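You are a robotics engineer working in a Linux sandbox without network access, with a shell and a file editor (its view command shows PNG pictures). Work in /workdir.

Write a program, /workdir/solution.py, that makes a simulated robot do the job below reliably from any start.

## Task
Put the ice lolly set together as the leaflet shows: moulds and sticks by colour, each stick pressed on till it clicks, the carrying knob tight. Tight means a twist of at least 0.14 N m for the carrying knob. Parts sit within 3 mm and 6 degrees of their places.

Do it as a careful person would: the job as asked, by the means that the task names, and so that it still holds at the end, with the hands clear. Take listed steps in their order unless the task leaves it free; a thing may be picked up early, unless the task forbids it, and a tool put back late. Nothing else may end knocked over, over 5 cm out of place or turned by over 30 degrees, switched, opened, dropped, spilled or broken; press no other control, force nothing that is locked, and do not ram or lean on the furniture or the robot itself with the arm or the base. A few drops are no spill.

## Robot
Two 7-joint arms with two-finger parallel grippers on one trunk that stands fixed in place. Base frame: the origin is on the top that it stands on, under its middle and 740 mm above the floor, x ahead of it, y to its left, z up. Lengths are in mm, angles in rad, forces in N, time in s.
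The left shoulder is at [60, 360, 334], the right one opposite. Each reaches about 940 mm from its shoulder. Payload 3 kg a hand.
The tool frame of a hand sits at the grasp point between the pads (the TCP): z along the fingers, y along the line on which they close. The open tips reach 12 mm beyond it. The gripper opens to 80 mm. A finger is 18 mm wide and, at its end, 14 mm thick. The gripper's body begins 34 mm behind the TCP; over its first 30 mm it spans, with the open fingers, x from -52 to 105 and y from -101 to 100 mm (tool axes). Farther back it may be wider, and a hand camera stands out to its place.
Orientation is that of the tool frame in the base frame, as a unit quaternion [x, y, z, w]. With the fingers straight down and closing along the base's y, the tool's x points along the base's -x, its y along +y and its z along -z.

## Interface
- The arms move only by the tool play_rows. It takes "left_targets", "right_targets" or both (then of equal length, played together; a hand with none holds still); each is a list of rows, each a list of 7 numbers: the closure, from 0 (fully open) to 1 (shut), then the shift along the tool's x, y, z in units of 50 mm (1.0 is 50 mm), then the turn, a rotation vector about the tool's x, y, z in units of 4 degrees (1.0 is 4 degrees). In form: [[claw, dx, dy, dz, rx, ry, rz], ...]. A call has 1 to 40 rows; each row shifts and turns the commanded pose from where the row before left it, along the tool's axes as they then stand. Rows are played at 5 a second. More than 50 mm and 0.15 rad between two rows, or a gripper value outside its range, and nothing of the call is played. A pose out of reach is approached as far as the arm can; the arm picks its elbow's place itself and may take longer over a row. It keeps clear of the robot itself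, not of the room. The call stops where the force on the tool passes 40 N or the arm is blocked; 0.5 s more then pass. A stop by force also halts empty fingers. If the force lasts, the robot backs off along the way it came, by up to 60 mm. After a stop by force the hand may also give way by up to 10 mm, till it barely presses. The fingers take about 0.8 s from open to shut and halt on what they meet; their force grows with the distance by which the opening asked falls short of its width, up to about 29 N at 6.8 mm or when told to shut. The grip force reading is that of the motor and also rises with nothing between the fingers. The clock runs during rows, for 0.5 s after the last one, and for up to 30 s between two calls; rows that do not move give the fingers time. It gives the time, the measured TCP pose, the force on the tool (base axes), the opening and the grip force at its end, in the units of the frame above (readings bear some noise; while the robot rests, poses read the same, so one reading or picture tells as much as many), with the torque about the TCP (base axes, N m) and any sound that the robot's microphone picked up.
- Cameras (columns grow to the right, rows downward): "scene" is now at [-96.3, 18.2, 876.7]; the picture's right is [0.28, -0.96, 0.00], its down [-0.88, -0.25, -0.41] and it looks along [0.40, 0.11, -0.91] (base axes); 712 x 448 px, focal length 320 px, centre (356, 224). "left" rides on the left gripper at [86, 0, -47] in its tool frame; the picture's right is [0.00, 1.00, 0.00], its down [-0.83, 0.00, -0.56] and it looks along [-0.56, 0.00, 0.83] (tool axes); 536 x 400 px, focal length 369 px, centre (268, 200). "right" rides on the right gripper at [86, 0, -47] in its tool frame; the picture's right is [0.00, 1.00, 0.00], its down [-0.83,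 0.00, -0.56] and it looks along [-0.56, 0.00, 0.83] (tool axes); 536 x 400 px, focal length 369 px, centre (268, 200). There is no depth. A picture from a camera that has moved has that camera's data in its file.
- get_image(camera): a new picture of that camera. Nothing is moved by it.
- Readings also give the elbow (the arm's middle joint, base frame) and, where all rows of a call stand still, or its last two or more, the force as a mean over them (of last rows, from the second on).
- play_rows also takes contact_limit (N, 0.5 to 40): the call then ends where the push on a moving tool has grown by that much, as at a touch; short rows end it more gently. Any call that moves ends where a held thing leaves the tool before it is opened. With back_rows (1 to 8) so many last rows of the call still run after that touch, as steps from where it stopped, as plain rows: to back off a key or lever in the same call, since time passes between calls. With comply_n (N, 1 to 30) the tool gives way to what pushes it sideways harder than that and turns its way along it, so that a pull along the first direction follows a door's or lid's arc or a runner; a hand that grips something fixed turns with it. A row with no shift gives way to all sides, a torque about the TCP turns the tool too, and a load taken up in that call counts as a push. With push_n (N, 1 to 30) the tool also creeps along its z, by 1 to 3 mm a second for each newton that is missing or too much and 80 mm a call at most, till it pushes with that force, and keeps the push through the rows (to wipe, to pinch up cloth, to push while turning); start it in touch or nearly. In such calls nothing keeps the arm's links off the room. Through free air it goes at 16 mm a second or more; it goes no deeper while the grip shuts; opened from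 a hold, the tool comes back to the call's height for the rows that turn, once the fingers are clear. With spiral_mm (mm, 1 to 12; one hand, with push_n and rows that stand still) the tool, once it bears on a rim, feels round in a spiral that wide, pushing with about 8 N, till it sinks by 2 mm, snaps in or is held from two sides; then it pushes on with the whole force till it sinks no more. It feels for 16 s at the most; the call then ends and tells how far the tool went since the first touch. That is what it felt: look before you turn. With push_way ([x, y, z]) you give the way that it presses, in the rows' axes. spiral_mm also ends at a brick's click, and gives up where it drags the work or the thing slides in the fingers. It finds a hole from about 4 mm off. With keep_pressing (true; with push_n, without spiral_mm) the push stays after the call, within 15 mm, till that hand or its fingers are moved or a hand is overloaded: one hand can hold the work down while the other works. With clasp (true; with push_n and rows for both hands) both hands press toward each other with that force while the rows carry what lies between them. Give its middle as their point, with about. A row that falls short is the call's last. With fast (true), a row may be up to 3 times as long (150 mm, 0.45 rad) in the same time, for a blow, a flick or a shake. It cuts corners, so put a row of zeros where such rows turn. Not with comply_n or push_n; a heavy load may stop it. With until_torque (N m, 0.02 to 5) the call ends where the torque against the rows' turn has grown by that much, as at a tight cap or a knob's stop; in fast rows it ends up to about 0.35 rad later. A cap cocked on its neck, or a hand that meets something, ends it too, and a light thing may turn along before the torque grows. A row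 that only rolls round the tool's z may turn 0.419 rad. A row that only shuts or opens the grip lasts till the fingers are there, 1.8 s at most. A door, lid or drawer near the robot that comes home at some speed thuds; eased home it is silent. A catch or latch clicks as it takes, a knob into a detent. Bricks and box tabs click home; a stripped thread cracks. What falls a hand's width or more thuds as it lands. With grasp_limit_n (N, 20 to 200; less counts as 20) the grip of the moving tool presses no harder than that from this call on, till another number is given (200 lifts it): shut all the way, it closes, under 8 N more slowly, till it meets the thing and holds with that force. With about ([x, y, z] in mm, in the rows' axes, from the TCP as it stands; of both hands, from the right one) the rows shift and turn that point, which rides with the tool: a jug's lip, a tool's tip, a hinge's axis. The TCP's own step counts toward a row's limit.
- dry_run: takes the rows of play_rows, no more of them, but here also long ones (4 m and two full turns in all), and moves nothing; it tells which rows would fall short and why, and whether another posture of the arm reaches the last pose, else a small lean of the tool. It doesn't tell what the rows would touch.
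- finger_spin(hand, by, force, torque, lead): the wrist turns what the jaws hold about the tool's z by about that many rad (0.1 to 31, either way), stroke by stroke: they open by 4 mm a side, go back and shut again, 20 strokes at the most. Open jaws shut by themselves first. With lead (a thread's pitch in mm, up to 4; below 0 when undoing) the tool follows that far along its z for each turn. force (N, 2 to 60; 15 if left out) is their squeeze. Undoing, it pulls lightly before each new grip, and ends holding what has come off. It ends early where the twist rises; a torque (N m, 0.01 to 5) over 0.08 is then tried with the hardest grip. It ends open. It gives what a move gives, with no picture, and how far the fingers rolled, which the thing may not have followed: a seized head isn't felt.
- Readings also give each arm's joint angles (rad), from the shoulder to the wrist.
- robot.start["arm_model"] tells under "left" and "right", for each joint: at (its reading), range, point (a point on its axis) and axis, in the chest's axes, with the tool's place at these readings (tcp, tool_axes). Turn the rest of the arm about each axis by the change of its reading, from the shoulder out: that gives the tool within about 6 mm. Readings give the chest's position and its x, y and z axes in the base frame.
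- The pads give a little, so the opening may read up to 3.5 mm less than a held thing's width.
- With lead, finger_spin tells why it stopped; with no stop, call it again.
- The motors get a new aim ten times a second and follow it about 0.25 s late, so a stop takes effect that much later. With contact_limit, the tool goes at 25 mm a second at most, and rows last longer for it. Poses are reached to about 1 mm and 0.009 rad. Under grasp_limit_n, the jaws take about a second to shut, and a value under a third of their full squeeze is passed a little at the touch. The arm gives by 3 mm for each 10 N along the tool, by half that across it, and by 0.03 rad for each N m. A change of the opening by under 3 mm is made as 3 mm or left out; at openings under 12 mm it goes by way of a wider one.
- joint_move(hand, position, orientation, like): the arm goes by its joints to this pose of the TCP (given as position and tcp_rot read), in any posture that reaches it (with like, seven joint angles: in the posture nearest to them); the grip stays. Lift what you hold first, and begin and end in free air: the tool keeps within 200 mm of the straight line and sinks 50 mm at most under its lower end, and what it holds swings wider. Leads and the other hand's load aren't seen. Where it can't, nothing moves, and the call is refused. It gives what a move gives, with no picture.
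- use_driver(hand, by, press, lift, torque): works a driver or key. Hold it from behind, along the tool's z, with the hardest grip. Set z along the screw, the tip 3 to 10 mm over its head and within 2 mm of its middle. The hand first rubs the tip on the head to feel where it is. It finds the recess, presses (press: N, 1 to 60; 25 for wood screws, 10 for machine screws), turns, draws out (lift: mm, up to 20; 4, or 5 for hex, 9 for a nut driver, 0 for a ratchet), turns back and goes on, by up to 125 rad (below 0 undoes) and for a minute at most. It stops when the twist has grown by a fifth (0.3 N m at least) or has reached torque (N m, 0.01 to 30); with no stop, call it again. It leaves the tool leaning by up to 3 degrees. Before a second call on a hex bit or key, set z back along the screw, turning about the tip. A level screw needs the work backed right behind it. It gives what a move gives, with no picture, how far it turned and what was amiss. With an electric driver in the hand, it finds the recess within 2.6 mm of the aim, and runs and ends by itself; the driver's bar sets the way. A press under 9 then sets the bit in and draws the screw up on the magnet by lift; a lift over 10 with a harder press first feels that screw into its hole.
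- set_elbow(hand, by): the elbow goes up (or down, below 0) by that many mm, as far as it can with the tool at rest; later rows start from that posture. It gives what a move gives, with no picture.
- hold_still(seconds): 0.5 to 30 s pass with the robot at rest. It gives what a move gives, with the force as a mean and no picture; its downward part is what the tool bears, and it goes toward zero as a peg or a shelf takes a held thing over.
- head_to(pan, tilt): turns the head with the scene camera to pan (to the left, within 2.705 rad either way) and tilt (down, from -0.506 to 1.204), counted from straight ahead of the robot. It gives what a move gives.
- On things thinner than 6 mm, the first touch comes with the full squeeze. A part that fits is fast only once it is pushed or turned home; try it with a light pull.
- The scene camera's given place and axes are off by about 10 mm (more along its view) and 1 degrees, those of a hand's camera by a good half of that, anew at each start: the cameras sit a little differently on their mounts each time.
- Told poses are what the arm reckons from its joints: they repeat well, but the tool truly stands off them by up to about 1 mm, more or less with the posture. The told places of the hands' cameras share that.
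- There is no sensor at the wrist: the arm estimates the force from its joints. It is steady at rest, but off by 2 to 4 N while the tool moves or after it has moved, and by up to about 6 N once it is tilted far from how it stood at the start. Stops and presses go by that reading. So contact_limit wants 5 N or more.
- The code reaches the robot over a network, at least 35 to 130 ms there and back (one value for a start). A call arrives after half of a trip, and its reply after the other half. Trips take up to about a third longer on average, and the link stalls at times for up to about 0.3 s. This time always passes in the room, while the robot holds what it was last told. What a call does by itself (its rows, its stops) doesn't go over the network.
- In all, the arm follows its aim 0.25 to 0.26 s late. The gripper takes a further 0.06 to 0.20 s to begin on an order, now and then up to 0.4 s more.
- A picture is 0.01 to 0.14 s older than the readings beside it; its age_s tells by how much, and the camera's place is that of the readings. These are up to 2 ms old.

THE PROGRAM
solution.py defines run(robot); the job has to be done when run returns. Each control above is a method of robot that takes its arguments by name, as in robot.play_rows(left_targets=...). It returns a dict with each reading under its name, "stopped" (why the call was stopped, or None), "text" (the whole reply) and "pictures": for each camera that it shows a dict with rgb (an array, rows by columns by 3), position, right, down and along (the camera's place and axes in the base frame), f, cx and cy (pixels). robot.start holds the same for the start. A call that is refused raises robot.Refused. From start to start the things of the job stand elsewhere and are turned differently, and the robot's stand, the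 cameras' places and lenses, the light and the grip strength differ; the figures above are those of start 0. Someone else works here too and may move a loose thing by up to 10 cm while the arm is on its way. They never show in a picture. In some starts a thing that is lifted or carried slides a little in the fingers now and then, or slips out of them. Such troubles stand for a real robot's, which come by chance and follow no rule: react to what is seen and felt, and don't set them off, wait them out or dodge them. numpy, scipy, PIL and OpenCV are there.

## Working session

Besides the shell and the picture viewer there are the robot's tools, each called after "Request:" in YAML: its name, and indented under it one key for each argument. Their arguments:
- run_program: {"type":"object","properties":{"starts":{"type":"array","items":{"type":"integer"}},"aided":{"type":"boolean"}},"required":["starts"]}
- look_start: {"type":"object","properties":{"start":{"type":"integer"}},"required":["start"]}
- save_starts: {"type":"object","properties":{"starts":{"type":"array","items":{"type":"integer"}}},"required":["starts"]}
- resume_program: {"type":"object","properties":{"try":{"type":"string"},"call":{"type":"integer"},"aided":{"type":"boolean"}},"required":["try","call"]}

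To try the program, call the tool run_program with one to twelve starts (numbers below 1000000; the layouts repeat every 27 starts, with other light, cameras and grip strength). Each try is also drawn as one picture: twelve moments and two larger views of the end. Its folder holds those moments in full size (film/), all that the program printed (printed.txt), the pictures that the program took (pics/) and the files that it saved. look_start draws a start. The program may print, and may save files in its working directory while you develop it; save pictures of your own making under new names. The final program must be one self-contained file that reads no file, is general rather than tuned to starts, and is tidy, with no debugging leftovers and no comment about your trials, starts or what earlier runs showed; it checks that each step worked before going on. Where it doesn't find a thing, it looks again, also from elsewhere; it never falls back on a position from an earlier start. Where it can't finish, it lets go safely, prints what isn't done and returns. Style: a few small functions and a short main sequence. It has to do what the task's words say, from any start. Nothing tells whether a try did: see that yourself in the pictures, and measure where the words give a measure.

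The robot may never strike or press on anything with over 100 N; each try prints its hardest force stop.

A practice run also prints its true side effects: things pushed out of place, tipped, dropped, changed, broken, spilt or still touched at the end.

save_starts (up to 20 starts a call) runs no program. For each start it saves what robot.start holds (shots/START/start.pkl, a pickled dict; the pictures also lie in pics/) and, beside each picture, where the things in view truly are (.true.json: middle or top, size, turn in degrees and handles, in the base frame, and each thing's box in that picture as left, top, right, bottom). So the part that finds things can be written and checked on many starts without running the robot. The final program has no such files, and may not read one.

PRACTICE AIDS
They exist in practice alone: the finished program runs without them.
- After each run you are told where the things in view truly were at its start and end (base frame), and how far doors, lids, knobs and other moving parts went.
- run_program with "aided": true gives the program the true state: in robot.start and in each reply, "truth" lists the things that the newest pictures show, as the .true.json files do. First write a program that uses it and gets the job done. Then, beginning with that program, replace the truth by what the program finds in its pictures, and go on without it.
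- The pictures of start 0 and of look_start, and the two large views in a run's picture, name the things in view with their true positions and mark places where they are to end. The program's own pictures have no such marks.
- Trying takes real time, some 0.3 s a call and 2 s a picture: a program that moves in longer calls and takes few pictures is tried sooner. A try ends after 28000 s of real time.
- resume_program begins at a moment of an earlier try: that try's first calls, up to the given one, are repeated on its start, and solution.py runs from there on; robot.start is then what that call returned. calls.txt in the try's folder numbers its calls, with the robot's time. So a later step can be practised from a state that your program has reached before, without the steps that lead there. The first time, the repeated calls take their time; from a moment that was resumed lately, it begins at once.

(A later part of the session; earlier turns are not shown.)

```bash
cd /workdir && cat src/3_motion.py src/4_table.py
```

```text
# ---------------------------------------------------------------- moving an arm

PARKED = np.array([0.3, -0.7, 0, 1.6, 0, 1.7, 0])
READY = np.array([0.35, -0.35, 0, 2.1, 0, 1.39, 0])
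OPEN, SHUT = 80.0, 0.0
HOVER = 90


class Setback(Exception):
    """A step did not work out; looking again and starting it anew may help."""


class NoWay(Setback):
    """An arm cannot get to a goal."""


@dataclass(eq=False)
class Goal:
    """A tool pose, the posture to take it in, and what that costs."""
    cost: float
    position: np.ndarray
    axes: np.ndarray
    posture: np.ndarray


class Arm:
    """One arm: its commanded pose, what it holds, and the moves that it can make."""

    def __init__(self, robot, side, table):
        self.robot, self.side, self.table = robot, side, table
        self.other = None
        self.held, self.tries = None, 0
        self.opening = OPEN
        self.camera = Camera()
        self.read(robot.start)
        self.position, self.axes = self.measured

    def read(self, reply):
        self.measured = (np.array(reply[self.side + "_position"], float),
                         Rotation.from_quat(reply[self.side + "_tcp_rot"]).as_matrix())
        self.posture = np.array(reply[self.side + "_joint angles"], float)
        self.force = np.array(reply[self.side + "_force"], float)
        self.gap = reply[self.side + "_finger_gap"]
        if self.held and any(sound in str(reply.get("heard")) for sound in ("snap", "click")):
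            self.table.done_up.add(self.held.key)
        if self.held and ("left the tool" in (reply["stopped"] or "") or self.gap < 1.5):
            lost, self.held = self.held, None
            self.position, self.axes = self.measured
            raise Setback(f"the {lost.name} slipped out of the fingers")
        return reply

    def play(self, rows, **options):
        """Play rows of (shift in mm, turn in degrees), given in the tool's axes."""
        claw = 1 - self.opening / OPEN
        rows = [[claw, *(np.array(row[:3]) / 50).tolist(), *(np.array(row[3:]) / 4).tolist()] for row in rows]
        reply = self.read(self.robot.play_rows(**{self.side + "_targets": rows}, **options))
        if reply["stopped"] or "push_n" in options or norm(self.position - self.measured[0]) > 5:
            self.position, self.axes = self.measured
        return reply

    def line(self, position, axes=None, step=25, **options):
        """Move the tool along a straight line; only a touch that is asked for may stop it."""
        axes = self.axes if axes is None else axes
        shift = position - self.position
        spin = np.degrees(Rotation.from_matrix(self.axes.T @ axes).as_rotvec())
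        count = int(np.clip(np.ceil(max(norm(shift) / step, norm(spin) / 6)), 1, 40))
        rows = [[*(shift @ self.axes @ turn(spin, i / count) / count), *(spin / count)] for i in range(count)]
        self.position, self.axes = position, axes
        stopped = self.play(rows, **options)["stopped"]
        if stopped and ("contact_limit" not in options or "blocked" in stopped):
            raise Setback(f"the {self.side} arm was stopped: {stopped}")

    def feel(self, position, axes):
        """Move along a straight line slowly, and give up at a touch."""
        self.line(position, axes, step=6, contact_limit=11)
        if norm(self.position - position) > 4:
            raise Setback(f"the {self.side} hand met something on its way")

    def grip(self, opening):
        self.opening = opening
        self.play([np.zeros(6)])
        return self.gap

    def let_go(self, opening):
        """Open the fingers and draw back along them."""
        self.held = None
        self.grip(opening)
        self.line(self.position - HOVER * self.axes[:, 2])

    def tool_balls(self, gap=None):
        balls = hand_balls(self.gap if gap is None else gap)
        return np.vstack([balls, part_balls(self.held)]) if self.held else balls

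    def body(self, posture=None):
        """Balls that cover the whole arm, with what it holds."""
        position, axes, links = forward(self.side, self.posture if posture is None else posture)
        return np.concatenate([links, carried(self.tool_balls(), position, axes)], -2)

    def rivals(self, posture=None):
        """Balls that cover the rest of the robot, with the other arm as it stands or in this posture."""
        body = self.other.body(posture)
        return np.vstack([TRUNK, body[:14], body[14::3]])

    def best_posture(self, position, axes, things, rivals):
        """The easiest posture for a tool pose in which the links stay clear, as a Goal, or None."""
        found = postures(self.side, position, axes)
        costs = strain(found)
        order = np.argsort(costs)[:25]
        if not len(order):
            return None
        links = forward(self.side, found[order])[2]
        free = clearance(links, things) > 20
        free &= separation(links[:, 4:], rivals) > 20
        best = order[free.argmax()]
        return Goal(costs[best], position, axes, found[best]) if free.any() else None

    def follow(self, posture, position, axes):
        """The posture that a short straight move from `posture` would end in, or None."""
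        found = postures(self.side, position, axes, 240)
        change = abs(found - posture) @ np.array([0.4, 1, 0.4, 1, 1, 1, 0.6])
        costs = strain(found) + 3 * change + np.where(change > 1.6, np.inf, 0)
        return found[costs.argmin()] if np.isfinite(costs).any() else None

    def raised(self, posture):
        """Postures like this one with the tool higher up."""
        position, axes, _ = forward(self.side, posture)
        inward = unit((SHOULDER[self.side] - position) * [1, 1, 0])
        shifts = 90 * UP, 70 * EX + 40 * UP, 70 * inward + 90 * UP, 70 * EX + 170 * UP, 170 * UP - 80 * inward
        found = (self.follow(posture, position + shift, axes) for shift in shifts)
        return [posture for posture in found if posture is not None]

    def rooms(self, path, things, rivals):
        """For each posture, the arm's room from the things, from the rest of the robot and from its own shoulder."""
        balls = self.body(path)
        return np.array([clearance(balls[:, 4:], things), separation(balls[:, 4::2], rivals) - 10,
                         separation(balls[:, 14::2], balls[0, :2])])

    def leg_is_free(self, start, end, things, rivals):
        """Whether the joints can go straight from one posture to another."""
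        path = np.linspace(start, end, 6 + int(abs(end - start).max() * 14))
        position = forward(self.side, path)[0]
        if (position[:, 2].min() < position[[0, -1], 2].min() - 40
                or norm(position - np.linspace(position[0], position[-1], len(path))).max() > 180):
            return False
        rooms = self.rooms(path, things, rivals)
        return all(rooms.min(1) >= np.minimum(25, rooms[:, [0, -1]].min(1) - 2))

    def stops(self, goal):
        """Postures to go by on the way to a goal: likely ones first, then ever more random ones."""
        likely = self.raised(goal) + self.raised(self.posture) + [READY, PARKED]
        yield from likely
        random = np.random.default_rng(0)
        for scatter in np.linspace(0.15, 0.7, 400):
            one, other = random.choice(likely + [self.posture, goal], 2)
            stop = one + (other - one) * random.random() ** 3 + scatter * random.normal(size=7)
            yield np.clip(stop, LOW + 0.1, HIGH - 0.1)

    def routes(self, goal):
        """Free chains of postures that lead to the goal, grown from both ends."""
        things, rivals = self.table.things(), self.rivals()
        trees = [[self.posture]], [[goal]]

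        def link(tree, stop):
            near = tree[:1] + sorted(tree[1:], key=lambda chain: abs(chain[-1] - stop).max())[:3]
            return next((chain + [stop] for chain in near if self.leg_is_free(chain[-1], stop, things, rivals)), None)

        if link(trees[0], goal):
            yield [goal]
        for stop in self.stops(goal):
            if self.rooms(stop[None], things, rivals).min() > 25:
                links = [link(tree, stop) for tree in trees]
                for tree, chain in zip(trees, links):
                    tree += [chain] if chain else []
                if all(links):
                    yield links[0][1:] + links[1][-2::-1]

    def swing(self, position, axes, posture):
        """One leg of a route: straight if it is a mere short shift, else by the joints."""
        unturned = abs(axes - self.axes).max() < 0.05 and abs(posture - self.posture).max() < 0.8
        if unturned and norm(position - self.position) < 200:
            return self.line(position, axes)
        reply = self.robot.joint_move(hand=self.side, position=position.tolist(), like=posture.tolist(),
                                      orientation=Rotation.from_matrix(axes).as_quat().tolist())
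        self.position, self.axes = position, axes
        if self.read(reply)["stopped"]:
            self.position, self.axes = self.measured
            raise Setback(f"the {self.side} arm was stopped: {reply['stopped']}")

    def travel(self, goal):
        """Go through free air to a Goal."""
        for _ in range(3):
            before = self.posture
            for chain, _ in zip(self.routes(goal.posture), range(14)):
                try:
                    for posture in chain[:-1]:
                        self.swing(*forward(self.side, posture)[:2], posture)
                    return self.swing(goal.position, goal.axes, goal.posture)
                except self.robot.Refused:
                    if self.posture is not before:
                        break
            if self.posture is before:
                break
        raise NoWay(f"the {self.side} arm found no way")

    def park(self):
        if abs(self.posture - PARKED).max() > 0.3:
            self.travel(Goal(0, *forward(self.side, PARKED)[:2], PARKED))

    def look(self, past_load=True):
        """A new picture from this hand's camera, with the fingers and what they hold masked out."""
        cover = [carried(finger_balls(arm.gap), *arm.measured) for arm in (self, self.other)]
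        cover += [part_balls(self.load())] if self.held and past_load else []
        return View(self.robot.get_image(camera=self.side)["pictures"][self.side], self.camera, np.vstack(cover))

    def load(self):
        """What the hand holds, in the base frame."""
        return self.held.moved(self.measured[1], self.measured[0])

    def hold(self, part):
        self.held = part.moved(self.measured[1].T, -self.measured[0] @ self.measured[1])

    def viewpoints(self, target, distance, leans=(0, 15, 30, -15), yaws=range(0, 360, 30)):
        """Goals from which the camera sees the target from this far, the easiest first."""
        things, balls, rivals = self.table.things(), self.tool_balls(), self.rivals()
        standoff = CAMERA + distance * unit(np.array([-0.47, 0, 0.88]))
        goals = []
        for lean, yaw in product(leans, yaws):
            axes = turn(UP, yaw) @ DOWN @ turn(EY, lean)
            position = target - axes @ standoff
            hand = carried(balls, position, axes)
            if clearance(hand, things) > 25 and separation(hand, rivals) > 45:
                goal = self.best_posture(position, axes, things, rivals)
                if goal:
                    goals.append(replace(goal, cost=goal.cost + abs(lean - 10) / 40))
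        return sorted(goals, key=lambda goal: goal.cost)


# ---------------------------------------------------------------- finding things

STEPS = [(kind, colour) for kind in ("mould", "stick")
         for colour in ("blue", "green", "purple", "yellow", "white", "red")] + [("knob", "grey")]
# Spots (x, y) that the left hand's camera looks at from high up, with the hand's yaw and lean; mirrored for the right.
OVERVIEW = ((330, 280, 0, 30), (340, 260, -90, 5), (330, 40, -40, 30))
WIDER_OVERVIEW = ((220, 120, -30, 20), (380, 470, 20, 30), (430, 230, -45, 10), (200, 480, 60, 10))


class Table:
    """What is known of the things on the table."""

    def __init__(self):
        self.stand = self.leaflet = self.counter = None
        self.holders = []
        self.loose = {}
        self.done_up = set()
        self.misses = Counter()

    def things(self, but=None):
        fixed = [piece for thing in (self.stand, self.leaflet, self.counter) if thing for piece in thing.pieces()]
        return fixed + self.holders + [part for key, part in self.loose.items() if key != but]

    @property
    def fitted(self):
        return self.stand.fitted if self.stand else ()


def overview(arm, spots):
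    arm.other.park()
    if not arm.held:
        arm.grip(OPEN)
    sign, views = (1 if arm.side == "left" else -1), []
    for x, y, yaw, lean in spots:
        for goal in arm.viewpoints(np.array([x, sign * y, 0.0]), 480, (lean,), (sign * yaw,)):
            arm.travel(goal)
            views.append(arm.look())
    return views


def look_around(arm, target, distance, count):
    """Pictures of a spot from several sides."""
    arm.other.park()
    goals, views = arm.viewpoints(target, distance), []
    while goals and len(views) < count:
        def cost(goal):
            sight = target - goal.position - goal.axes @ CAMERA
            alike = sum(np.exp(-(angle(sight, target - view.eye) / 30) ** 2) for view in views)
            return goal.cost + 0.2 * abs(goal.posture - arm.posture).max() + 6 * alike
        goal = min(goals, key=cost)
        goals.remove(goal)
        try:
            arm.travel(goal)
        except NoWay:
            goals = goals[::2]
            continue
        views.append(arm.look())
    if not views:
        raise Setback(f"the {arm.side} hand found no place to look from")
    return views


def find_block(kind, volume, around):
    yaws = range(-30, 31, 5) if kind == "leaflet" else range(-90, 90, 6)
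    fits = []
    for colours, guess in volume.search([Block(kind, np.zeros(3), yaw) for yaw in yaws], count=5):
        block, edges = refine(guess, volume.views, (6, 6, 0, 0, 0, 3), around, reaches=(12, 4))
        fits.append((colours * edges, block))
    score, block = max(fits, key=lambda fit: fit[0])
    if score < 0.1:
        raise Setback(f"the {kind} is not to be seen")
    return block


def find_leaflet(table, volume):
    """The leaflet stands at the table's far edge, so all that is behind it is out of bounds."""
    table.leaflet = find_block("leaflet", volume, [])
    table.counter = table.counter or Block("counter", table.leaflet.foot + EX * (115 + BLOCKS["counter"][0] / 2))


def find_stand(volume, fitted):
    (score, stand), = volume.search([Stand(np.zeros(3), yaw, fitted) for yaw in range(0, 360, 8)], count=1)
    if score < 0.3:
        raise Setback("the stand is not to be seen")
    return stand


def calibrate(arm, table, views):
    """Find how the hand's camera truly sits, from pictures of the stand; returns all the pictures."""
    volume = Volume(views, 8)
    find_leaflet(table, volume)
    table.stand = find_stand(volume, table.fitted)
    views = views + look_around(arm, table.stand.foot + UP * 35, 210, 3)
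    table.stand, edges = refine(table.stand, views, (6, 6, 0, 0, 0, 4), [table.leaflet],
                                camera_spread=(5, 5, 5, 0.6, 0.6, 0.6), reaches=(36, 14, 7, 3, 3))
    if edges < 0.5:
        arm.camera = Camera()
        raise Setback(f"the {arm.side} camera does not show the stand clearly")
    arm.camera.calibrated = True
    return views


def with_pin(holder, moulds):
    """The mould holder and its pin for the knob, which is on the side away from the moulds."""
    pins = [Round("pin", "wood", holder.foot + turn(UP, holder.yaw + yaw) @ EX * 75) for yaw in range(0, 360, 90)]
    return [holder, max(pins, key=lambda pin: sum(norm(pin.foot - mould.foot) for mould in moulds))]


def take_stock(arms, table, views):
    """Find everything that is on the table in these pictures; returns the parts that are missing."""
    volume = Volume(views, 8)
    find_leaflet(table, volume)
    table.stand = refine(find_stand(volume, table.fitted), views, (5, 5, 0, 0, 0, 4), [table.leaflet],
                         reaches=(20, 7, 3))[0]
    holders = [find_block(kind, volume, table.stand.pieces()) for kind in ("mould holder", "stick holder")]
    known, table.holders, table.loose = table.holders, holders, {}
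    wanted = [key for key in STEPS if key not in table.fitted + tuple(arm.held.key for arm in arms if arm.held)]
    found = find_parts(wanted, views, table.things())
    for key in wanted[:1]:
        seated = match(table.stand.seat(*key), views, table.things(), (2, 2, 6, 5, 5, 0))
        if seated[0] > found.get(key, [0.33])[0]:
            found[key] = seated
    table.loose = {key: part for key, (_, part) in found.items()}
    moulds = [part for part in table.loose.values() if part.kind == "mould"]
    table.holders += known[2:] or with_pin(holders[0], moulds)[1:]
    return [key for key in wanted if key not in table.loose]


def survey(arms, table):
    """Look over the whole table with both hands, and from further places if a part is missing."""
    if not table.leaflet:
        for arm in arms:
            arm.line(np.append(arm.position[:2], 470), step=40)
    views = []
    for arm in arms:
        seen = overview(arm, OVERVIEW)
        views += seen if arm.camera.calibrated else calibrate(arm, table, seen)
    if take_stock(arms, table, views):
        views += look_around(arms[-1], table.stand.foot + UP * 60, 230, 2)
        take_stock(arms, table, views + [view for arm in arms[::-1] for view in overview(arm, WIDER_OVERVIEW)])


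def grounded(part):
    """A part that lies just about on the table or on a holder, put exactly there."""
    tilt = angle(part.axis, UP)
    error = min((part.foot[2] + lowest(part.kind, tilt) - floor for floor in FLOORS), key=abs)
    return replace(part, foot=part.foot - UP * error) if tilt > 45 and abs(error) < 3.5 else part


def see_again(table, key, views, spread):
    """Bring a loose part's place up to date; it has to be about where it was."""
    known, around = table.loose[key], table.things(but=key)
    score, part = match(known, views, around, spread, (24, 9, 3))
    shift = (part.middle - known.middle) * [1, 1, 0]
    if norm(shift) > 5:
        score, part = match(known.moved(np.eye(3), shift), views, around, spread, (24, 9, 3))
    if angle(part.axis, UP) < 5:
        upright = replace(part, foot=part.middle - UP * norm(part.middle - part.foot), axis=UP)
        plumb_score, upright = match(upright, views, around, (*spread[:3], 0, 0, 0), (9, 3))
        score, part = (plumb_score, upright) if plumb_score > score - 0.04 else (score, part)
    if score < 0.28:
        raise Setback(f"the {part.name} is not where it was")
    table.loose[key] = grounded(part)
    return table.loose[key]


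def see_stand(table, views, around=()):
    """Bring the stand's place up to date; it has to be about where it was."""
    stand, edges = refine(table.stand, views, (3, 3, 0.5, 0, 0, 2), around, reaches=(24, 8, 3))
    if edges < 0.38:
        raise Setback("the stand is not where it was")
    table.stand = replace(stand, foot=stand.foot * [1, 1, 0])
    return stand


def see_held(arm, view):
    """Bring the held part's place in the hand up to date; it may have slid."""
    fits = [match(arm.load(), [view], arm.table.things(), spread, reaches, arm.measured[1])
            for spread, reaches in (((1, 0.4, 0.4, 0.7, 1.5, 0.7), (12, 7, 3)), ((4, 0.6, 5, 1, 8, 1), (40, 12, 3)))]
    score, part = fits[int(fits[1][0] > fits[0][0] + 0.07)]
    if score < 0.2:
        raise Setback(f"the {part.name} is not as it should be in the hand")
    arm.hold(part)
    return part
```

```bash
cd /workdir && cat src/5_job.py
```

```text
# ---------------------------------------------------------------- planning how to hold a part

# Heights above a part's foot at which it is held: to be put in, and to be handed over.
UPPER_GRIP = {"mould": 66, "stick": 64, "knob": 75}
LOWER_GRIPS = {"mould": (16, 8), "stick": (17, 10, 23), "knob": (32, 22, 12, 42)}
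ROLLS = joint(2, np.radians(np.arange(0, 360, 10)))


@dataclass
class Grasp:
    """How to take a part: at which height, pitched by how much against its axis, how far toward the fingertips
    and with which opening; and, once it is planned, by which arm and from where."""
    cost: float
    height: float
    pitch: float
    depth: float
    opening: float
    arm: Arm = None
    hover: Goal = None

    def pose(self, part):
        """The tool's position and axes for the part as it now lies."""
        axes = frame(-part.axis, self.hover.axes @ turn(EY, -self.pitch) @ EX) @ turn(EY, self.pitch)
        return part.at(self.height) - self.depth * axes[:, 2], axes

    def in_hand(self, part):
        """The part in the tool's frame, held this way."""
        axis = turn(EY, -self.pitch) @ -UP
        return replace(part, foot=self.depth * UP - self.height * axis, axis=axis)


def width_at(kind, height):
    return 2 * max(radius for low, high, radius in DRUMS[kind] if low <= height <= high)


def ways_to_hold(part, choices):
    """Grasps for these (cost, height, pitch) that keep the hand off the rest of the part, the cheapest first."""
    ways = [Grasp(cost + depth / 4 + 6 / spare, height, pitch, depth, width_at(part.kind, height) + spare)
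            for (cost, height, pitch), depth, spare in product(choices, (0, 4, 7), (18, 10))]
    balls = {way.opening: hand_balls(way.opening) for way in ways}
    return sorted((way for way in ways if separation_from(balls[way.opening], way.in_hand(part)) > 0.5),
                  key=lambda way: way.cost)


def separation_from(balls, part):
    return (part.distance(balls[:, :3]) - balls[:, 3]).min()


def approaches(arm, positions, axes, backs, opening, things, rivals, worth=np.inf):
    """Goals from which the tool can go straight, by `-backs`, to those of these poses that are free."""
    hands = [carried(hand_balls(opening), positions + share * backs, axes) for share in (0, 0.15, 0.3, 0.6, 1)]
    rooms = np.min([clearance(hand, things) for hand in hands], 0)
    costs = 4 / np.maximum(rooms, 0.1) + 1 + axes[:, 2, 2]
    for i in np.flatnonzero((rooms > 1) & (costs < worth)):
        apart = min(separation(hands[0][i], rivals), separation(hands[-1][i], rivals))
        there = arm.best_posture(positions[i], axes[i], things, rivals) if apart > 1 else None
        above = arm.follow(there.posture, positions[i] + backs[i], axes[i]) if there else None
        if above is None:
            continue
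        links_apart = separation(forward(arm.side, above)[2][4:], rivals)
        if links_apart > 20:
            crowding = 12 / apart + max(40 - links_apart, 0) / 4
            effort = max(there.cost, strain(above)) + 0.15 * abs(above - arm.posture).max()
            yield Goal(costs[i] + crowding + effort, positions[i] + backs[i], axes[i], above)


def cheapest(options):
    return min(options, key=lambda option: option.cost, default=None)


def plan_grasp(arm, part, way, rivals, worth=np.inf):
    """The easiest free Grasp of a part by this arm in this way, or None."""
    axes = frame(-part.axis) @ ROLLS @ turn(EY, way.pitch)
    axes = axes[(axes[:, 2, 2] < -0.5) | (part.foot[2] > 150)]
    hover = len(axes) and cheapest(approaches(
        arm, part.at(way.height) - way.depth * axes[:, :, 2], axes, -HOVER * axes[:, :, 2], way.opening,
        arm.table.things(but=part.key), rivals, worth - way.cost))
    return replace(way, cost=way.cost + hover.cost, arm=arm, hover=hover) if hover else None


def plan_placing(arm, held):
    """The easiest Goal above the part's seat from which this arm can lower it in, or None."""
    seat, axes = arm.table.stand.seat(*held.key), ROLLS @ frame(held.axis).T
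    return cheapest(approaches(
        arm, seat.foot - axes @ held.foot, axes, np.tile(UP * (150 - seat.foot[2]), (len(axes), 1)),
        width_at(held.kind, UPPER_GRIP[held.kind]) + 14, arm.table.things(but=held.key), arm.rivals(PARKED)))


def choose_grasp(arms, part, choices):
    """The best Grasp: one to put the part in from, else to hand it over, else just to lay it down elsewhere."""
    best, placings = None, {}
    for way, arm in product(ways_to_hold(part, choices), arms):
        if best and best.cost < way.cost + 1.5:
            break
        grasp = plan_grasp(arm, part, way, arm.rivals(PARKED), best.cost if best else np.inf)
        if grasp:
            grasp.cost += 2 * arm.table.misses[part.key, arm.side, way.height, way.pitch]
        if grasp and way.height == UPPER_GRIP[part.kind]:
            if (arm, way.pitch) not in placings:
                placings[arm, way.pitch] = plan_placing(arm, way.in_hand(part))
            placing = placings[arm, way.pitch]
            grasp.cost += placing.cost if placing else 14
        best = cheapest(filter(None, (best, grasp)))
    if not best:
        raise Setback(f"neither hand can get at the {part.name}")
    return best


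def any_way(kind):
    """All (cost, height, pitch) to pick a part up by."""
    return ([(abs(pitch) / 12, UPPER_GRIP[kind], pitch) for pitch in range(-135, 136, 15)]
            + [(6 + rank / 3 + abs(pitch + 100) / 60, height, pitch)
               for rank, height in enumerate(LOWER_GRIPS[kind]) for pitch in np.arange(-180, -44, 7.5)])


def plan_meeting(giver):
    """Where the giver holds the part out, as a Goal, and the Grasp with which the other hand takes it."""
    taker, held, things = giver.other, giver.held, giver.table.things()
    side, upper = (1 if taker.side == "left" else -1), UPPER_GRIP[held.kind]
    offers = []
    for x, rise, bearing, roll in product((330, 400), (20, 45, 70), (60, 90, 120), ROLLS[::3]):
        axes = turn(UP, side * bearing) @ turn(EY, 90 - rise) @ roll @ frame(held.axis).T
        position = np.array([x, 0, 390]) - axes @ held.at(upper)
        if axes[2, 2] < 0.1 and clearance(carried(giver.tool_balls(), position, axes), things) > 30:
            goal = giver.best_posture(position, axes, things, giver.rivals(PARKED))
            offers += [replace(goal, cost=goal.cost + abs(rise - 50) / 40)] if goal else []
    meetings = []
    for offer in sorted(offers, key=lambda goal: goal.cost)[:12]:
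        rivals = np.vstack([TRUNK, forward(giver.side, offer.posture)[2],
                            carried(hand_balls(giver.gap)[len(finger_balls(0)):], offer.position, offer.axes)])
        way = Grasp(offer.cost, upper, 0, 0, width_at(held.kind, upper) + 18)
        grasp = plan_grasp(taker, held.moved(offer.axes, offer.position), way, rivals)
        meetings += [(offer, grasp)] if grasp else []
    if not meetings:
        raise Setback(f"the hands find no way to pass the {held.name}")
    return min(meetings, key=lambda meeting: meeting[1].cost)


# ---------------------------------------------------------------- the steps of the job

# For each kind, the height of its foot where it meets the rim of its seat, and where it comes to rest unforced.
RIM_HEIGHT = {"mould": 35, "stick": 87.5, "knob": 64}
REST_HEIGHT = {"mould": 12.3, "stick": 49, "knob": 58}
TIGHT = 0.14  # N m
ATTEMPTS = 12


def close_on(grasp, part):
    """From the hover, put the fingers round the part and shut them."""
    arm = grasp.arm
    position, axes = grasp.pose(part)
    arm.line(position - 35 * axes[:, 2], axes)
    arm.feel(position, axes)
    if abs(arm.grip(SHUT) - width_at(part.kind, grasp.height)) > 4.5:
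        arm.grip(grasp.opening)
        raise Setback(f"the fingers missed the {part.name}")
    arm.hold(part)
    axis = unit(arm.held.axis * [1, 0, 1])
    arm.held = replace(part, foot=arm.held.at(grasp.height) * [1, 0, 1] - grasp.height * axis, axis=axis)
    arm.tries = 0


def take(arms, table, key, choices):
    """Grip a loose part; returns the arm that has it."""
    part, views = table.loose[key], []
    if angle(part.axis, UP) > 8:
        arm = min(arms, key=lambda arm: abs(norm((part.middle - SHOULDER[arm.side])[:2]) - 520))
        views = look_around(arm, part.middle, 200, 2)
        part = see_again(table, key, views, (3, 3, 3, 6, 6, 6))
    grasp = choose_grasp(arms, part, choices)
    arm = grasp.arm
    try:
        arm.other.park()
        arm.grip(grasp.opening)
        arm.travel(grasp.hover)
        close_on(grasp, see_again(table, key, [arm.look()], (1.5, 1.5, 0.5, 2, 2, 2) if views else (2, 2, 1.2, 3, 3, 3)))
    except Setback:
        table.misses[key, arm.side, grasp.height, grasp.pitch] += 1
        raise
    del table.loose[key]
    return arm


def hand_over(giver):
    """Pass the part to the other hand, which takes it by its upper end; returns that arm."""
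    offer, grasp = plan_meeting(giver)
    taker = grasp.arm
    taker.park()
    giver.travel(offer)
    taker.grip(grasp.opening)
    taker.travel(grasp.hover)
    views = [taker.look(), giver.look(past_load=False)]
    score, part = match(giver.load(), views, [], (2, 2, 2, 5, 5, 5), (36, 12, 3))
    if score < 0.25:
        raise Setback(f"the {part.name} is not as it should be in the {giver.side} hand")
    close_on(grasp, part)
    giver.let_go(giver.gap + 22)
    giver.park()
    return taker


def set_down(arm, table):
    """Lay the held part on the roomiest spot of the table that the arm can get at."""
    things, balls, axes = table.things(), arm.tool_balls(), ROLLS @ DOWN
    spots = np.array(list(product(range(270, 451, 30), range(-480, 481, 30), [0.0])))
    rooms = np.min([thing.distance(spots + 10 * UP) for thing in things], 0)
    arm.other.park()
    for spot in spots[np.argsort(norm(spots - arm.position) / 20 - np.minimum(rooms, 110))[:40]]:
        spot = np.tile(spot + UP * ((balls[:, 2] + balls[:, 3]).max() + 2), (len(axes), 1))
        goal = cheapest(approaches(arm, spot, axes, -HOVER * axes[:, :, 2], arm.gap + 20, things, arm.rivals()))
        if goal:
            arm.travel(goal)
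            arm.line(spot[0] + 15 * UP)
            arm.line(spot[0] - 2 * UP, step=3, contact_limit=8)
            return arm.let_go(arm.gap + 20)
    raise Setback(f"there is no room to lay the {arm.held.name} down")


def aim(arm, table, height):
    """Look at the held part and, if it is in sight, the stand; bring the part's foot over its seat at this height."""
    view = arm.look(past_load=False)
    part = see_held(arm, view)
    stand = see_stand(table, [view], [part]) if len(view.outline(table.stand, [part])[0]) > 120 else table.stand
    upright = Rotation.from_rotvec(np.cross(part.axis, UP)).as_matrix() @ arm.measured[1]
    arm.feel(stand.socket(part.colour) + UP * height - upright @ arm.held.foot, upright)


def press(arm, force, rows=8, **options):
    """Push the held part straight down; tells whether it has got well past the rim of its seat."""
    arm.play([np.zeros(6)] * rows, push_n=force, push_way=(-UP @ arm.axes).tolist(), **options)
    kind, give = arm.held.kind, 0.3 * force
    return arm.load().foot[2] + give < (RIM_HEIGHT[kind] + 2 * REST_HEIGHT[kind]) / 3 + 1


def put_in(arm, table, goal):
    """Carry the held part to its seat and lower it in, feeling for the seat if it catches on the rim."""
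    kind = arm.held.kind
    arm.other.park()
    arm.travel(goal)
    aim(arm, table, RIM_HEIGHT[kind] + 14)
    aim(arm, table, RIM_HEIGHT[kind] + 5)
    arm.line(arm.position - UP * (RIM_HEIGHT[kind] + 3 - REST_HEIGHT[kind]), step=5, contact_limit=9)
    if not press(arm, 8) and not press(arm, 9, spiral_mm=3):
        raise Setback(f"the {arm.held.name} did not go in")


def click_on(arm, table):
    """Press the held stick on, harder and harder, till it clicks."""
    for force in (14, 20, 26):
        if arm.held.key not in table.done_up:
            press(arm, force)


def wrist_twist(arm):
    return arm.read(arm.robot.hold_still(seconds=0.6))[arm.side + "_wrist_torque"][2]


def last_turn(arm):
    """Turn the knob on in small steps, bearing down so that the stand stays put; returns the twist that it took."""
    position, axes, opening = arm.position, arm.axes, arm.gap
    arm.opening = opening
    arm.line(position, axes @ turn(UP, -20))
    arm.grip(SHUT)
    arm.play([np.zeros(6)] * 6, push_n=10, keep_pressing=True)
    slack = wrist_twist(arm)
    for _ in range(16):
        arm.play([[0, 0, 0, 0, 0, 0.75]] * 2, push_n=10, keep_pressing=True)
        wound = wrist_twist(arm)
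        if wound - slack > 3 * TIGHT:
            break
    arm.grip(opening)
    released = wrist_twist(arm)
    arm.line(position, axes)
    return wound - max(slack, released)


def tighten(arm, table):
    """Screw the gripped knob down until it is measured to be tight, with room for the wrist's error."""
    key, arm.held = arm.held.key, None
    for _ in range(7):
        reply = arm.read(arm.robot.finger_spin(hand=arm.side, by=14, force=15, torque=0.12, lead=1.25))
        arm.position, arm.axes = arm.measured
        if reply["stopped"] and last_turn(arm) > 2 * TIGHT:
            return table.done_up.add(key)


def is_started(part, table):
    """Whether a part stands in its own seat, though perhaps not all the way down."""
    off = part.foot - table.stand.seat(*part.key).foot
    return norm(off[:2]) < 4 and off[2] < 12 and angle(part.axis, UP) < 8


def check_seat(table, key, views):
    """Count a part as fitted if the pictures show it home in its seat, and as loose if it stands higher."""
    table.stand = replace(table.stand, fitted=tuple(other for other in table.fitted if other != key))
    seat = see_stand(table, views, [table.stand.seat(*key)]).seat(*key)
    score, part = match(seat, views, table.things(), (0.4, 0.4, 5, 0.8, 0.8, 0), (24, 9, 3))
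    if score < 0.28:
        table.done_up.discard(key)
        raise Setback(f"the {part.name} is not in its place")
    proud = (part.foot - seat.foot)[2]
    if proud < 6.5 and key in table.done_up or proud < 3.8 and part.kind == "mould":
        table.stand = replace(table.stand, fitted=table.fitted + (key,))
    else:
        table.done_up.discard(key)
        table.loose[key] = part


def start_part(arms, table, key):
    """Fetch a part, unless it is in a hand already, and put it in its seat; returns the arm that holds it."""
    arm = next((arm for arm in arms if arm.held), None)
    if not arm:
        arm = take(arms, table, key, any_way(key[0]))
        arm.line(arm.position + UP * 110)
    arm.tries += 1
    if arm.tries < 3 and arm.held.polar(np.zeros(3))[0] < 52:
        arm = hand_over(arm)
    goal = plan_placing(arm, arm.held) if arm.tries < 3 else None
    if not goal:
        set_down(arm, table)
        raise Setback(f"the {table.stand.seat(*key).name} was laid down to be taken anew")
    put_in(arm, table, goal)
    return arm


def advance(arms, table, key):
    """Take one part a stage further: from where it lies into its seat, or from there home."""
    if key not in table.loose and not any(arm.held for arm in arms):
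        raise Setback(f"the {table.stand.seat(*key).name} is nowhere to be seen")
    kind, started = key[0], key in table.loose and is_started(table.loose[key], table)
    if not started:
        arm = start_part(arms, table, key)
    else:
        pitches = (0,) if kind == "knob" else (0, 15, -15, 30, -30)
        arm = take(arms, table, key, [(abs(pitch) / 12, UPPER_GRIP[kind], pitch) for pitch in pitches])
    if kind == "stick":
        click_on(arm, table)
    if started and kind == "knob":
        tighten(arm, table)
    elif started:
        press(arm, 20)
        table.done_up.add(key)
    arm.let_go(width_at(kind, UPPER_GRIP[kind]) + 14)
    check_seat(table, key, [arm.look()])


def stand_back(arms):
    """Bring hands that are down among the things, or at each other, into free air."""
    for arm in sorted(arms, key=lambda arm: bool(arm.held)):
        if not arm.held and (arm.position[2] < 150 or norm(arm.position - arm.other.position) < 100):
            arm.let_go(min(arm.gap + 12, OPEN))
        elif arm.position[2] < 220:
            arm.line(arm.position + UP * 110)


def assemble(arms, table):
    """Do whatever is left of the job, in the leaflet's order, and look the finished set over."""
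    stand_back(arms)
    survey(arms, table)
    for key in STEPS:
        for _ in range(4):
            if key not in table.fitted:
                advance(arms, table, key)
        if key not in table.fitted:
            raise Setback(f"the {table.stand.seat(*key).name} will not go home")
    arm = min(arms, key=lambda arm: arm.position[2])
    views = look_around(arm, table.stand.foot + UP * 90, 230, 3)
    for key in STEPS[6:]:
        check_seat(table, key, views)
    if table.loose:
        raise Setback("not all parts are home")


def clear_away(arms, table):
    """Lay down what is still held and take both hands out of the way."""
    stand_back(arms)
    for arm in arms:
        if arm.held:
            set_down(arm, table)
    for arm in sorted(arms, key=lambda arm: arm.position[2]):
        arm.park()


def attempt(step, arms, table):
    """Run a step; tells whether it went through, and prints why if it did not."""
    try:
        step(arms, table)
    except (Setback, arms[0].robot.Refused) as setback:
        print(f"setback: {setback}")
        return False
    return True


def run(robot):
    table = Table()
    arms = left, right = Arm(robot, "left", table), Arm(robot, "right", table)
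    left.other, right.other = right, left
    done = any(attempt(assemble, arms, table) for _ in range(ATTEMPTS))
    any(attempt(clear_away, arms, table) for _ in range(3))
    left_over = [" ".join(key[::-1]) for key in STEPS if key not in table.fitted]
    print("the set is put together" if done else f"not done: {', '.join(left_over) or 'the last look-over'}")
```

```bash
cd /workdir; cat dev.py devlog.py showcases.py; ls runs | tail -20; ls runs/027_start21 runs/027_start21/pics | head -40; cat shots/21/*scene*.true.json 2>/dev/null | head -5; ls shots/21 shots/21/pics
```

```text
import json,glob,cv2,pickle,time,sys,numpy as np
np.set_printoptions(linewidth=200,precision=2,suppress=True)
for f in ('1_geometry','2_vision'): exec(compile(open(f'/workdir/src/{f}.py').read(),f,'exec'))
def draw(v,pts,sc=2,col=(255,255,0),im=None):
    if im is None: im=cv2.resize(np.clip(v.tone[:,:,::-1],0,255).astype(np.uint8),None,fx=sc,fy=sc,interpolation=cv2.INTER_CUBIC)
    for p in pts:
        if np.abs(p).max()<5000: cv2.circle(im,tuple(np.round(((p+.5)*sc-.5)*8).astype(int).tolist()),8,col,-1,cv2.LINE_AA,3)
    return im
def show(v,things,around=(),sc=2,im=None,col=(255,255,0)):
    pts=[np.zeros((0,2))]
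    for t in things:
        P=np.vstack([p.outline(v.eye)[0] for p in t.pieces()]);pts.append(v.pixels(P[v.shows(P,t.pieces()+[a for a in around if a is not t])]))
    return draw(v,np.vstack(pts),sc,col,im)
def cut(v,im,c,half=60,sc=2,out=300):
    p=(v.pixels(c)+.5)*sc;k=half*v.focus/max((c-v.eye)@v.axes[2],50)*sc
    M=np.array([[2*k/out,0,p[0]-k],[0,2*k/out,p[1]-k]]);return cv2.warpAffine(im,M,(out,out),flags=cv2.WARP_INVERSE_MAP|cv2.INTER_LINEAR)
def sheet(ims,cols,f='/workdir/v/a.png'):
    ims=list(ims)
    while len(ims)%cols: ims.append(ims[0]*0)
    cv2.imwrite(f,np.vstack([np.hstack(ims[i:i+cols]) for i in range(0,len(ims),cols)]))
def dataset(d):
    D=pickle.load(open(f'/workdir/runs/{d}/data.pkl','rb'));cams={'left':Camera(),'right':Camera()};V=[]
    for p in D['pics']:
        if p['cam']=='scene': continue
        v=View(p,cams[p['cam']],carried(hand_balls(p['gap'])[:120],p['tcp'],p['rot']));v.tag,v.cam,v.pic=p['tag'],p['cam'],p;V.append(v)
    return V,D['truth']
SETS=['014_start%d'%s for s in (0,38,45,22,53,15)]
def calibrated(d):
    V,T=dataset(d);t=T['ice lolly stand'];S={}
    for cam in('left','right'):
        s=Stand(np.array(t['centre'])*[1,1,0.],t['yaw'])
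        S[cam],q=refine(s,[v for v in V if v.cam==cam and v.tag in('stand','survey')],[6,6,0,0,0,4],camera_spread=[5,5,5,.6,.6,.6],reaches=(24,8,4,3))
    for v in V: v.settle()
    return V,T,S
def tname(k,c): return 'carrying knob' if k=='knob' else f'{c} lolly {k}'
ALL=[(k,c) for k in('mould','stick') for c in SOCKET_ORDER]+[('knob','grey')]
def tblocks(T):
    B=[]
    for n,k in(('mould holder',)*2,('stick holder',)*2,('ice lolly set leaflet','leaflet')):
        if n in T: B.append(Block(k,np.array(T[n]['centre'])*[1,1,0.],T[n]['yaw']+90))
    return B
def residuals(piece,v,around,acc):
    P,W=piece.outline(v.eye);m=v.shows(P,around)
    if m.sum()<3: return
    P,W=P[m],W[m];px=v.pixels(P);n=unit(v.pixels(P+.1*W)-px)@[[0,1],[-1,0]]
    h,r=piece.polar(P);rad=unit(P-piece.foot-h[:,None]*piece.axis)
    jh=((v.pixels(P+.1*piece.axis)-px)*n).sum(1)*10;jr=((v.pixels(P+.1*rad)-px)*n).sum(1)*10
    o,c=v.edges_across(px,n,4);c=c*np.exp(-.5*(o/2.)**2);k=c.argmax(1);i=np.arange(len(k))
    for a in i:
        rim=abs(W[a]@piece.axis)<1e-6
        key=(piece.kind,'rim',round(h[a],1),round(r[a],1)) if rim else (piece.kind,'side',*PROFILES[piece.kind][np.searchsorted(PROFILES[piece.kind][:,0],h[a])-1])
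        acc.setdefault(key,[]).append((jh[a],jr[a],o[a,k[a]],c[a,k[a]]))
def report(acc):
    for key in sorted(acc):
        a=np.array(acc[key]);w=a[:,3].copy()
        if len(a)<20: continue
        for _ in range(6):
            J=a[:,:2];x=np.linalg.solve((J.T*w)@J+np.diag([3 if key[1]=='rim' else 1e6,3]),J.T@(w*a[:,2]));e=a[:,2]-J@x;w=a[:,3]/(1+(e/.8)**2)
        print(key[0],key[1],float(key[2]),float(key[3]),'n',len(a),'clar %.2f'%a[:,3].mean(),'dh,dr',x,'mad %.2f'%np.median(abs(e)))
def blocks(W,around):
    vol=Volume(W,8);found=[]
    for k in BLOCKS:
        r=vol.search([Block(k,np.zeros(3),y) for y in (range(-20,21,5) if k=='leaflet' else range(-90,90,6))],count=1)
        found.append(refine(r[0][1],[w for w in W if w.tag=='survey'],[6,6,0,0,0,3],around+found,reaches=(12,4))[0])
    return found
def picture(f):
    j=json.load(open(f[:-4]+'.json'));j['rgb']=cv2.imread(f)[:,:,::-1].copy();return j
def cases(d,who=None,fn=None):
    d=glob.glob(f'/workdir/runs/{d}*')[0];P=[f for f in sorted(glob.glob(d+'/pics/*.png'),key=lambda f:int(f.split('/')[-1].split('_')[0])) if '/000_' not in f]
    def un(x):
        if isinstance(x,tuple) and len(x) and isinstance(x[0],str):
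            if x[0]=='View':
                v=View(picture(P[x[1]]),Camera(x[2].copy(),x[3],True),x[4].astype(float));v.file=P[x[1]];return v
            if x[0] in('Round','Stand','Block'): return globals()[x[0]](**x[1])
        if isinstance(x,list): return [un(y) for y in x]
        return x
    for c in pickle.load(open(d+'/cases.pkl','rb')):
        if (who is None or c['who'] in who) and (fn is None or c['fn']==fn):
            yield dict(c,a=un(c['a']),k={a:un(b) for a,b in c['k'].items()},r=un(c['r']))


# ================= development wrapper =================
import time as _time, traceback as _tb, pickle as _pk
np.set_printoptions(linewidth=200, precision=1, suppress=True)
_LOG = open('log.txt', 'w')
_S = dict(t=0, n=0, truth={}, pics=0)
def log(*a): print(f"[{_S['n']:3d} {_S['t']:5.0f}]", *a, file=_LOG, flush=True)
def _tname(p): return 'carrying knob' if p.kind == 'knob' else f'{p.colour} lolly {p.kind}'
def _vs(p):
    s = f'{p.name} mid {p.middle} tilt {angle(p.axis, UP):.1f}'
    t = _S['truth'].get(_tname(p))
    return s + (f" | err {p.middle - t['centre']} true tilt {t['tilt']}" if t else '')
class _Proxy:
    def __init__(s, r): s._r, s.start, s.Refused = r, r.start, r.Refused
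    def __getattr__(s, name):
        f = getattr(s._r, name)
        def g(**k):
            try: r = f(**k)
            except s.Refused as e:
                log('   REFUSED', name, k.get('hand'), np.round(k.get('position', 0)), str(e)[:140]); raise
            _S['n'] += 1; _S['t'] = r.get('t', _S['t'])
            if 'truth' in r and name == 'get_image':
                _S['truth'] = {t['name']: t for t in (r['truth']['things'] if isinstance(r['truth'], dict) else r['truth'])}
            if name == 'get_image': return r
            side = k.get('hand') or ('left' if 'left_targets' in k else 'right')
            opts = {a: b for a, b in k.items() if a not in ('left_targets', 'right_targets', 'hand', 'position', 'orientation', 'like', 'push_way')}
            if name != 'hold_still' and 'keep_pressing' not in k and (r.get('stopped') or r.get('heard') or 'push_n' in k or name == 'finger_spin' or _VERBOSE):
                log('   ', name, side, opts, np.array(r[side + '_position']), 'gap', r[side + '_finger_gap'], 'F', np.array(r[side + '_force']), r.get('stopped') or '', r.get('heard') or '')
                if name == 'finger_spin' or 'spiral_mm' in k: log('      ', {a: b for a, b in r.items() if not a.startswith(('left', 'right', 'chest', 'head', 'text', 'pictures', 'truth', 'stopped'))})
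            return r
        return g
_VERBOSE = False
def _wrap(name, before=None, after=None):
    f = globals()[name]
    def g(*a, **k):
        t = _time.process_time()
        if before: log(name, before(*a, **k))
        try: r = f(*a, **k)
        except Setback as e:
            if not hasattr(e, 'seen'): e.seen = 1; log('!!', name, e)
            raise
        t = _time.process_time() - t
        if after: log(name, '->', after(r, *a, **k), f'({t:.0f}s)' if t > 2 else '')
        return r
    globals()[name] = g
def _stand(s):
    t = _S['truth'].get('ice lolly stand')
    return f'{s.foot} {s.yaw % 360:.1f}' + (f" | err {(s.foot - t['centre'])[:2]} {(s.yaw - t['yaw'] + 180) % 360 - 180:.1f}" if t else '')
_wrap('calibrate', None, lambda r, arm, table, v: f'{arm.side} {arm.camera.error} stand {_stand(table.stand)}')
_wrap('take_stock', None, lambda r, arms, table, v: f'missing {r} stand {_stand(table.stand)} ' + ''.join(f"\n      {p.name} {p.middle} {angle(p.axis, UP):.0f}" for p in table.loose.values() if _VERBOSE or angle(p.axis, UP) > 8))
_wrap('advance', lambda arms, table, key: f'======== {key}')
_wrap('choose_grasp', None, lambda g, *a, **k: f'{g.arm.side} h{g.height} pitch {g.pitch} d{g.depth} open {g.opening:.0f} cost {g.cost:.1f} z {g.hover.axes[:, 2] * 10}')
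_wrap('see_again', None, lambda p, *a, **k: _vs(p) + f" score {_S['score']:.2f}")
_wrap('see_stand', None, lambda s, *a, **k: _stand(s) + f" edges {_S['edges']:.2f}")
_wrap('close_on', None, lambda r, g, p: f'gap {g.arm.gap} at {g.arm.measured[0]} q {g.arm.posture}')
_wrap('see_held', None, lambda r, arm, *a: f"held {arm.held.foot} {arm.held.axis * 57.3} scores {_S['last']:.2f} {_S['score']:.2f} {_vs(r)}")
_wrap('press', None, lambda r, arm, *a, **k: f'{r} foot z {arm.load().foot[2]:.1f}')
_wrap('hand_over', lambda g: g.side, lambda r, *a: f"score {_S['score']:.2f} {_vs(_S['part'])}")
_wrap('check_seat', None, lambda r, table, key, v: f"{key in table.fitted} score {_S['score']:.2f} {_vs(_S['part'])}")
_wrap('last_turn', None, lambda r, *a: f'{r:.2f}')
_wrap('find_block', None, lambda r, *a: f'{r.kind} {r.foot} {r.yaw:.0f}')
for _n in ('take', 'put_in', 'survey', 'tighten', 'stand_back', 'start_part', 'set_down', 'assemble', 'clear_away'): _wrap(_n)
_match, _refine = match, refine
import sys as _sys, dataclasses as _dc
_CASES = []
def _plain(x):
    if isinstance(x, View): return ('View', x.index, x.camera.error.copy(), x.camera.cast, x.fingers.astype(np.float32))
    if _dc.is_dataclass(x): return (type(x).__name__, {f.name: getattr(x, f.name) for f in _dc.fields(x)})
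    if isinstance(x, list): return [_plain(y) for y in x]
    return x
def _keep(fn, a, k, r):
    who = _sys._getframe(2).f_code.co_name
    if who not in ('find_part', 'match', 'find_block'):
        _CASES.append(dict(fn=fn, who=who, n=_S['n'], a=_plain(list(a)), k={x: _plain(y) for x, y in k.items()}, r=_plain(list(r)), truth=dict(_S['truth'])))
def match(*a, **k):
    _S['last'] = _S.get('score'); _S['score'], _S['part'] = r = _match(*a, **k); _keep('match', a, k, r); return r
def refine(*a, **k):
    r = _refine(*a, **k); _S['edges'] = r[1]; _keep('refine', a, k, r); return r
_look = Arm.look
def _look2(self, **k):
    v = _look(self, **k); v.index = _S['pics']; _S['pics'] += 1; return v
Arm.look = _look2
_run = run
def run(robot):
    t = _time.process_time()
    try: _run(_Proxy(robot))
    except Exception: log(_tb.format_exc()); print(_tb.format_exc()[-400:])
    _pk.dump(_CASES, open('cases.pkl', 'wb'))
    log('end, cpu', round(_time.process_time() - t))
exec(open('/workdir/dev.py').read())
# showcases.py run who fn [from to]
d,who,fn=sys.argv[1:4];lo,hi=(map(int,sys.argv[4:6]) if len(sys.argv)>4 else (0,9999))
ims=[]
for c in cases(d,who.split(','),fn):
    if not lo<=c['n']<=hi: continue
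    g,V=c['a'][:2];around=c['a'][2] if fn=='match' else (c['a'][3] if len(c['a'])>3 else [])
    t,sc=(c['r'][1],c['r'][0]) if fn=='match' else c['r']
    v=V[0];im=show(v,[g],around,col=(0,0,255));im=show(v,[t],around,im=im)
    im=cut(v,im,t.middle,half=50 if fn=='match' else 110,out=400) if len(sys.argv)<7 else cv2.resize(im,(536,400),interpolation=cv2.INTER_AREA)
    cv2.putText(im,f"{c['n']} {c['who']} {sc:.2f}",(3,14),0,.5,(255,255,255),1);ims.append(im)
print(len(ims));sheet(ims[:12],min(4 if len(sys.argv)<7 else 3,len(ims)))
018_start3
019_start1
020_start18
021_start0
021_start11
021_start15
021_start18
022_start15
023_start0
023_start18
023_start21
023_start9
024_start9
025_start9
026_start9
027_start0
027_start21
027_start4
027_start9
028_start21
runs/027_start21:
calls.txt
cases.pkl
film
film.png
log.txt
pics
printed.txt
solution.py

runs/027_start21/pics:
000_left.json
000_left.png
000_right.json
000_right.png
000_scene.json
000_scene.png
007_left.json
007_left.png
010_left.json
010_left.png
012_left.json
012_left.png
015_left.json
015_left.png
017_left.json
017_left.png
020_left.json
020_left.png
025_right.json
025_right.png
028_right.json
028_right.png
030_right.json
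030_right.png
033_right.json
033_right.png
035_right.json
035_right.png
038_right.json
shots/21:
pics
start.pkl

shots/21/pics:
000_left.json
000_left.png
000_left.true.json
000_right.json
000_right.png
000_right.true.json
000_scene.json
000_scene.png
000_scene.true.json
```

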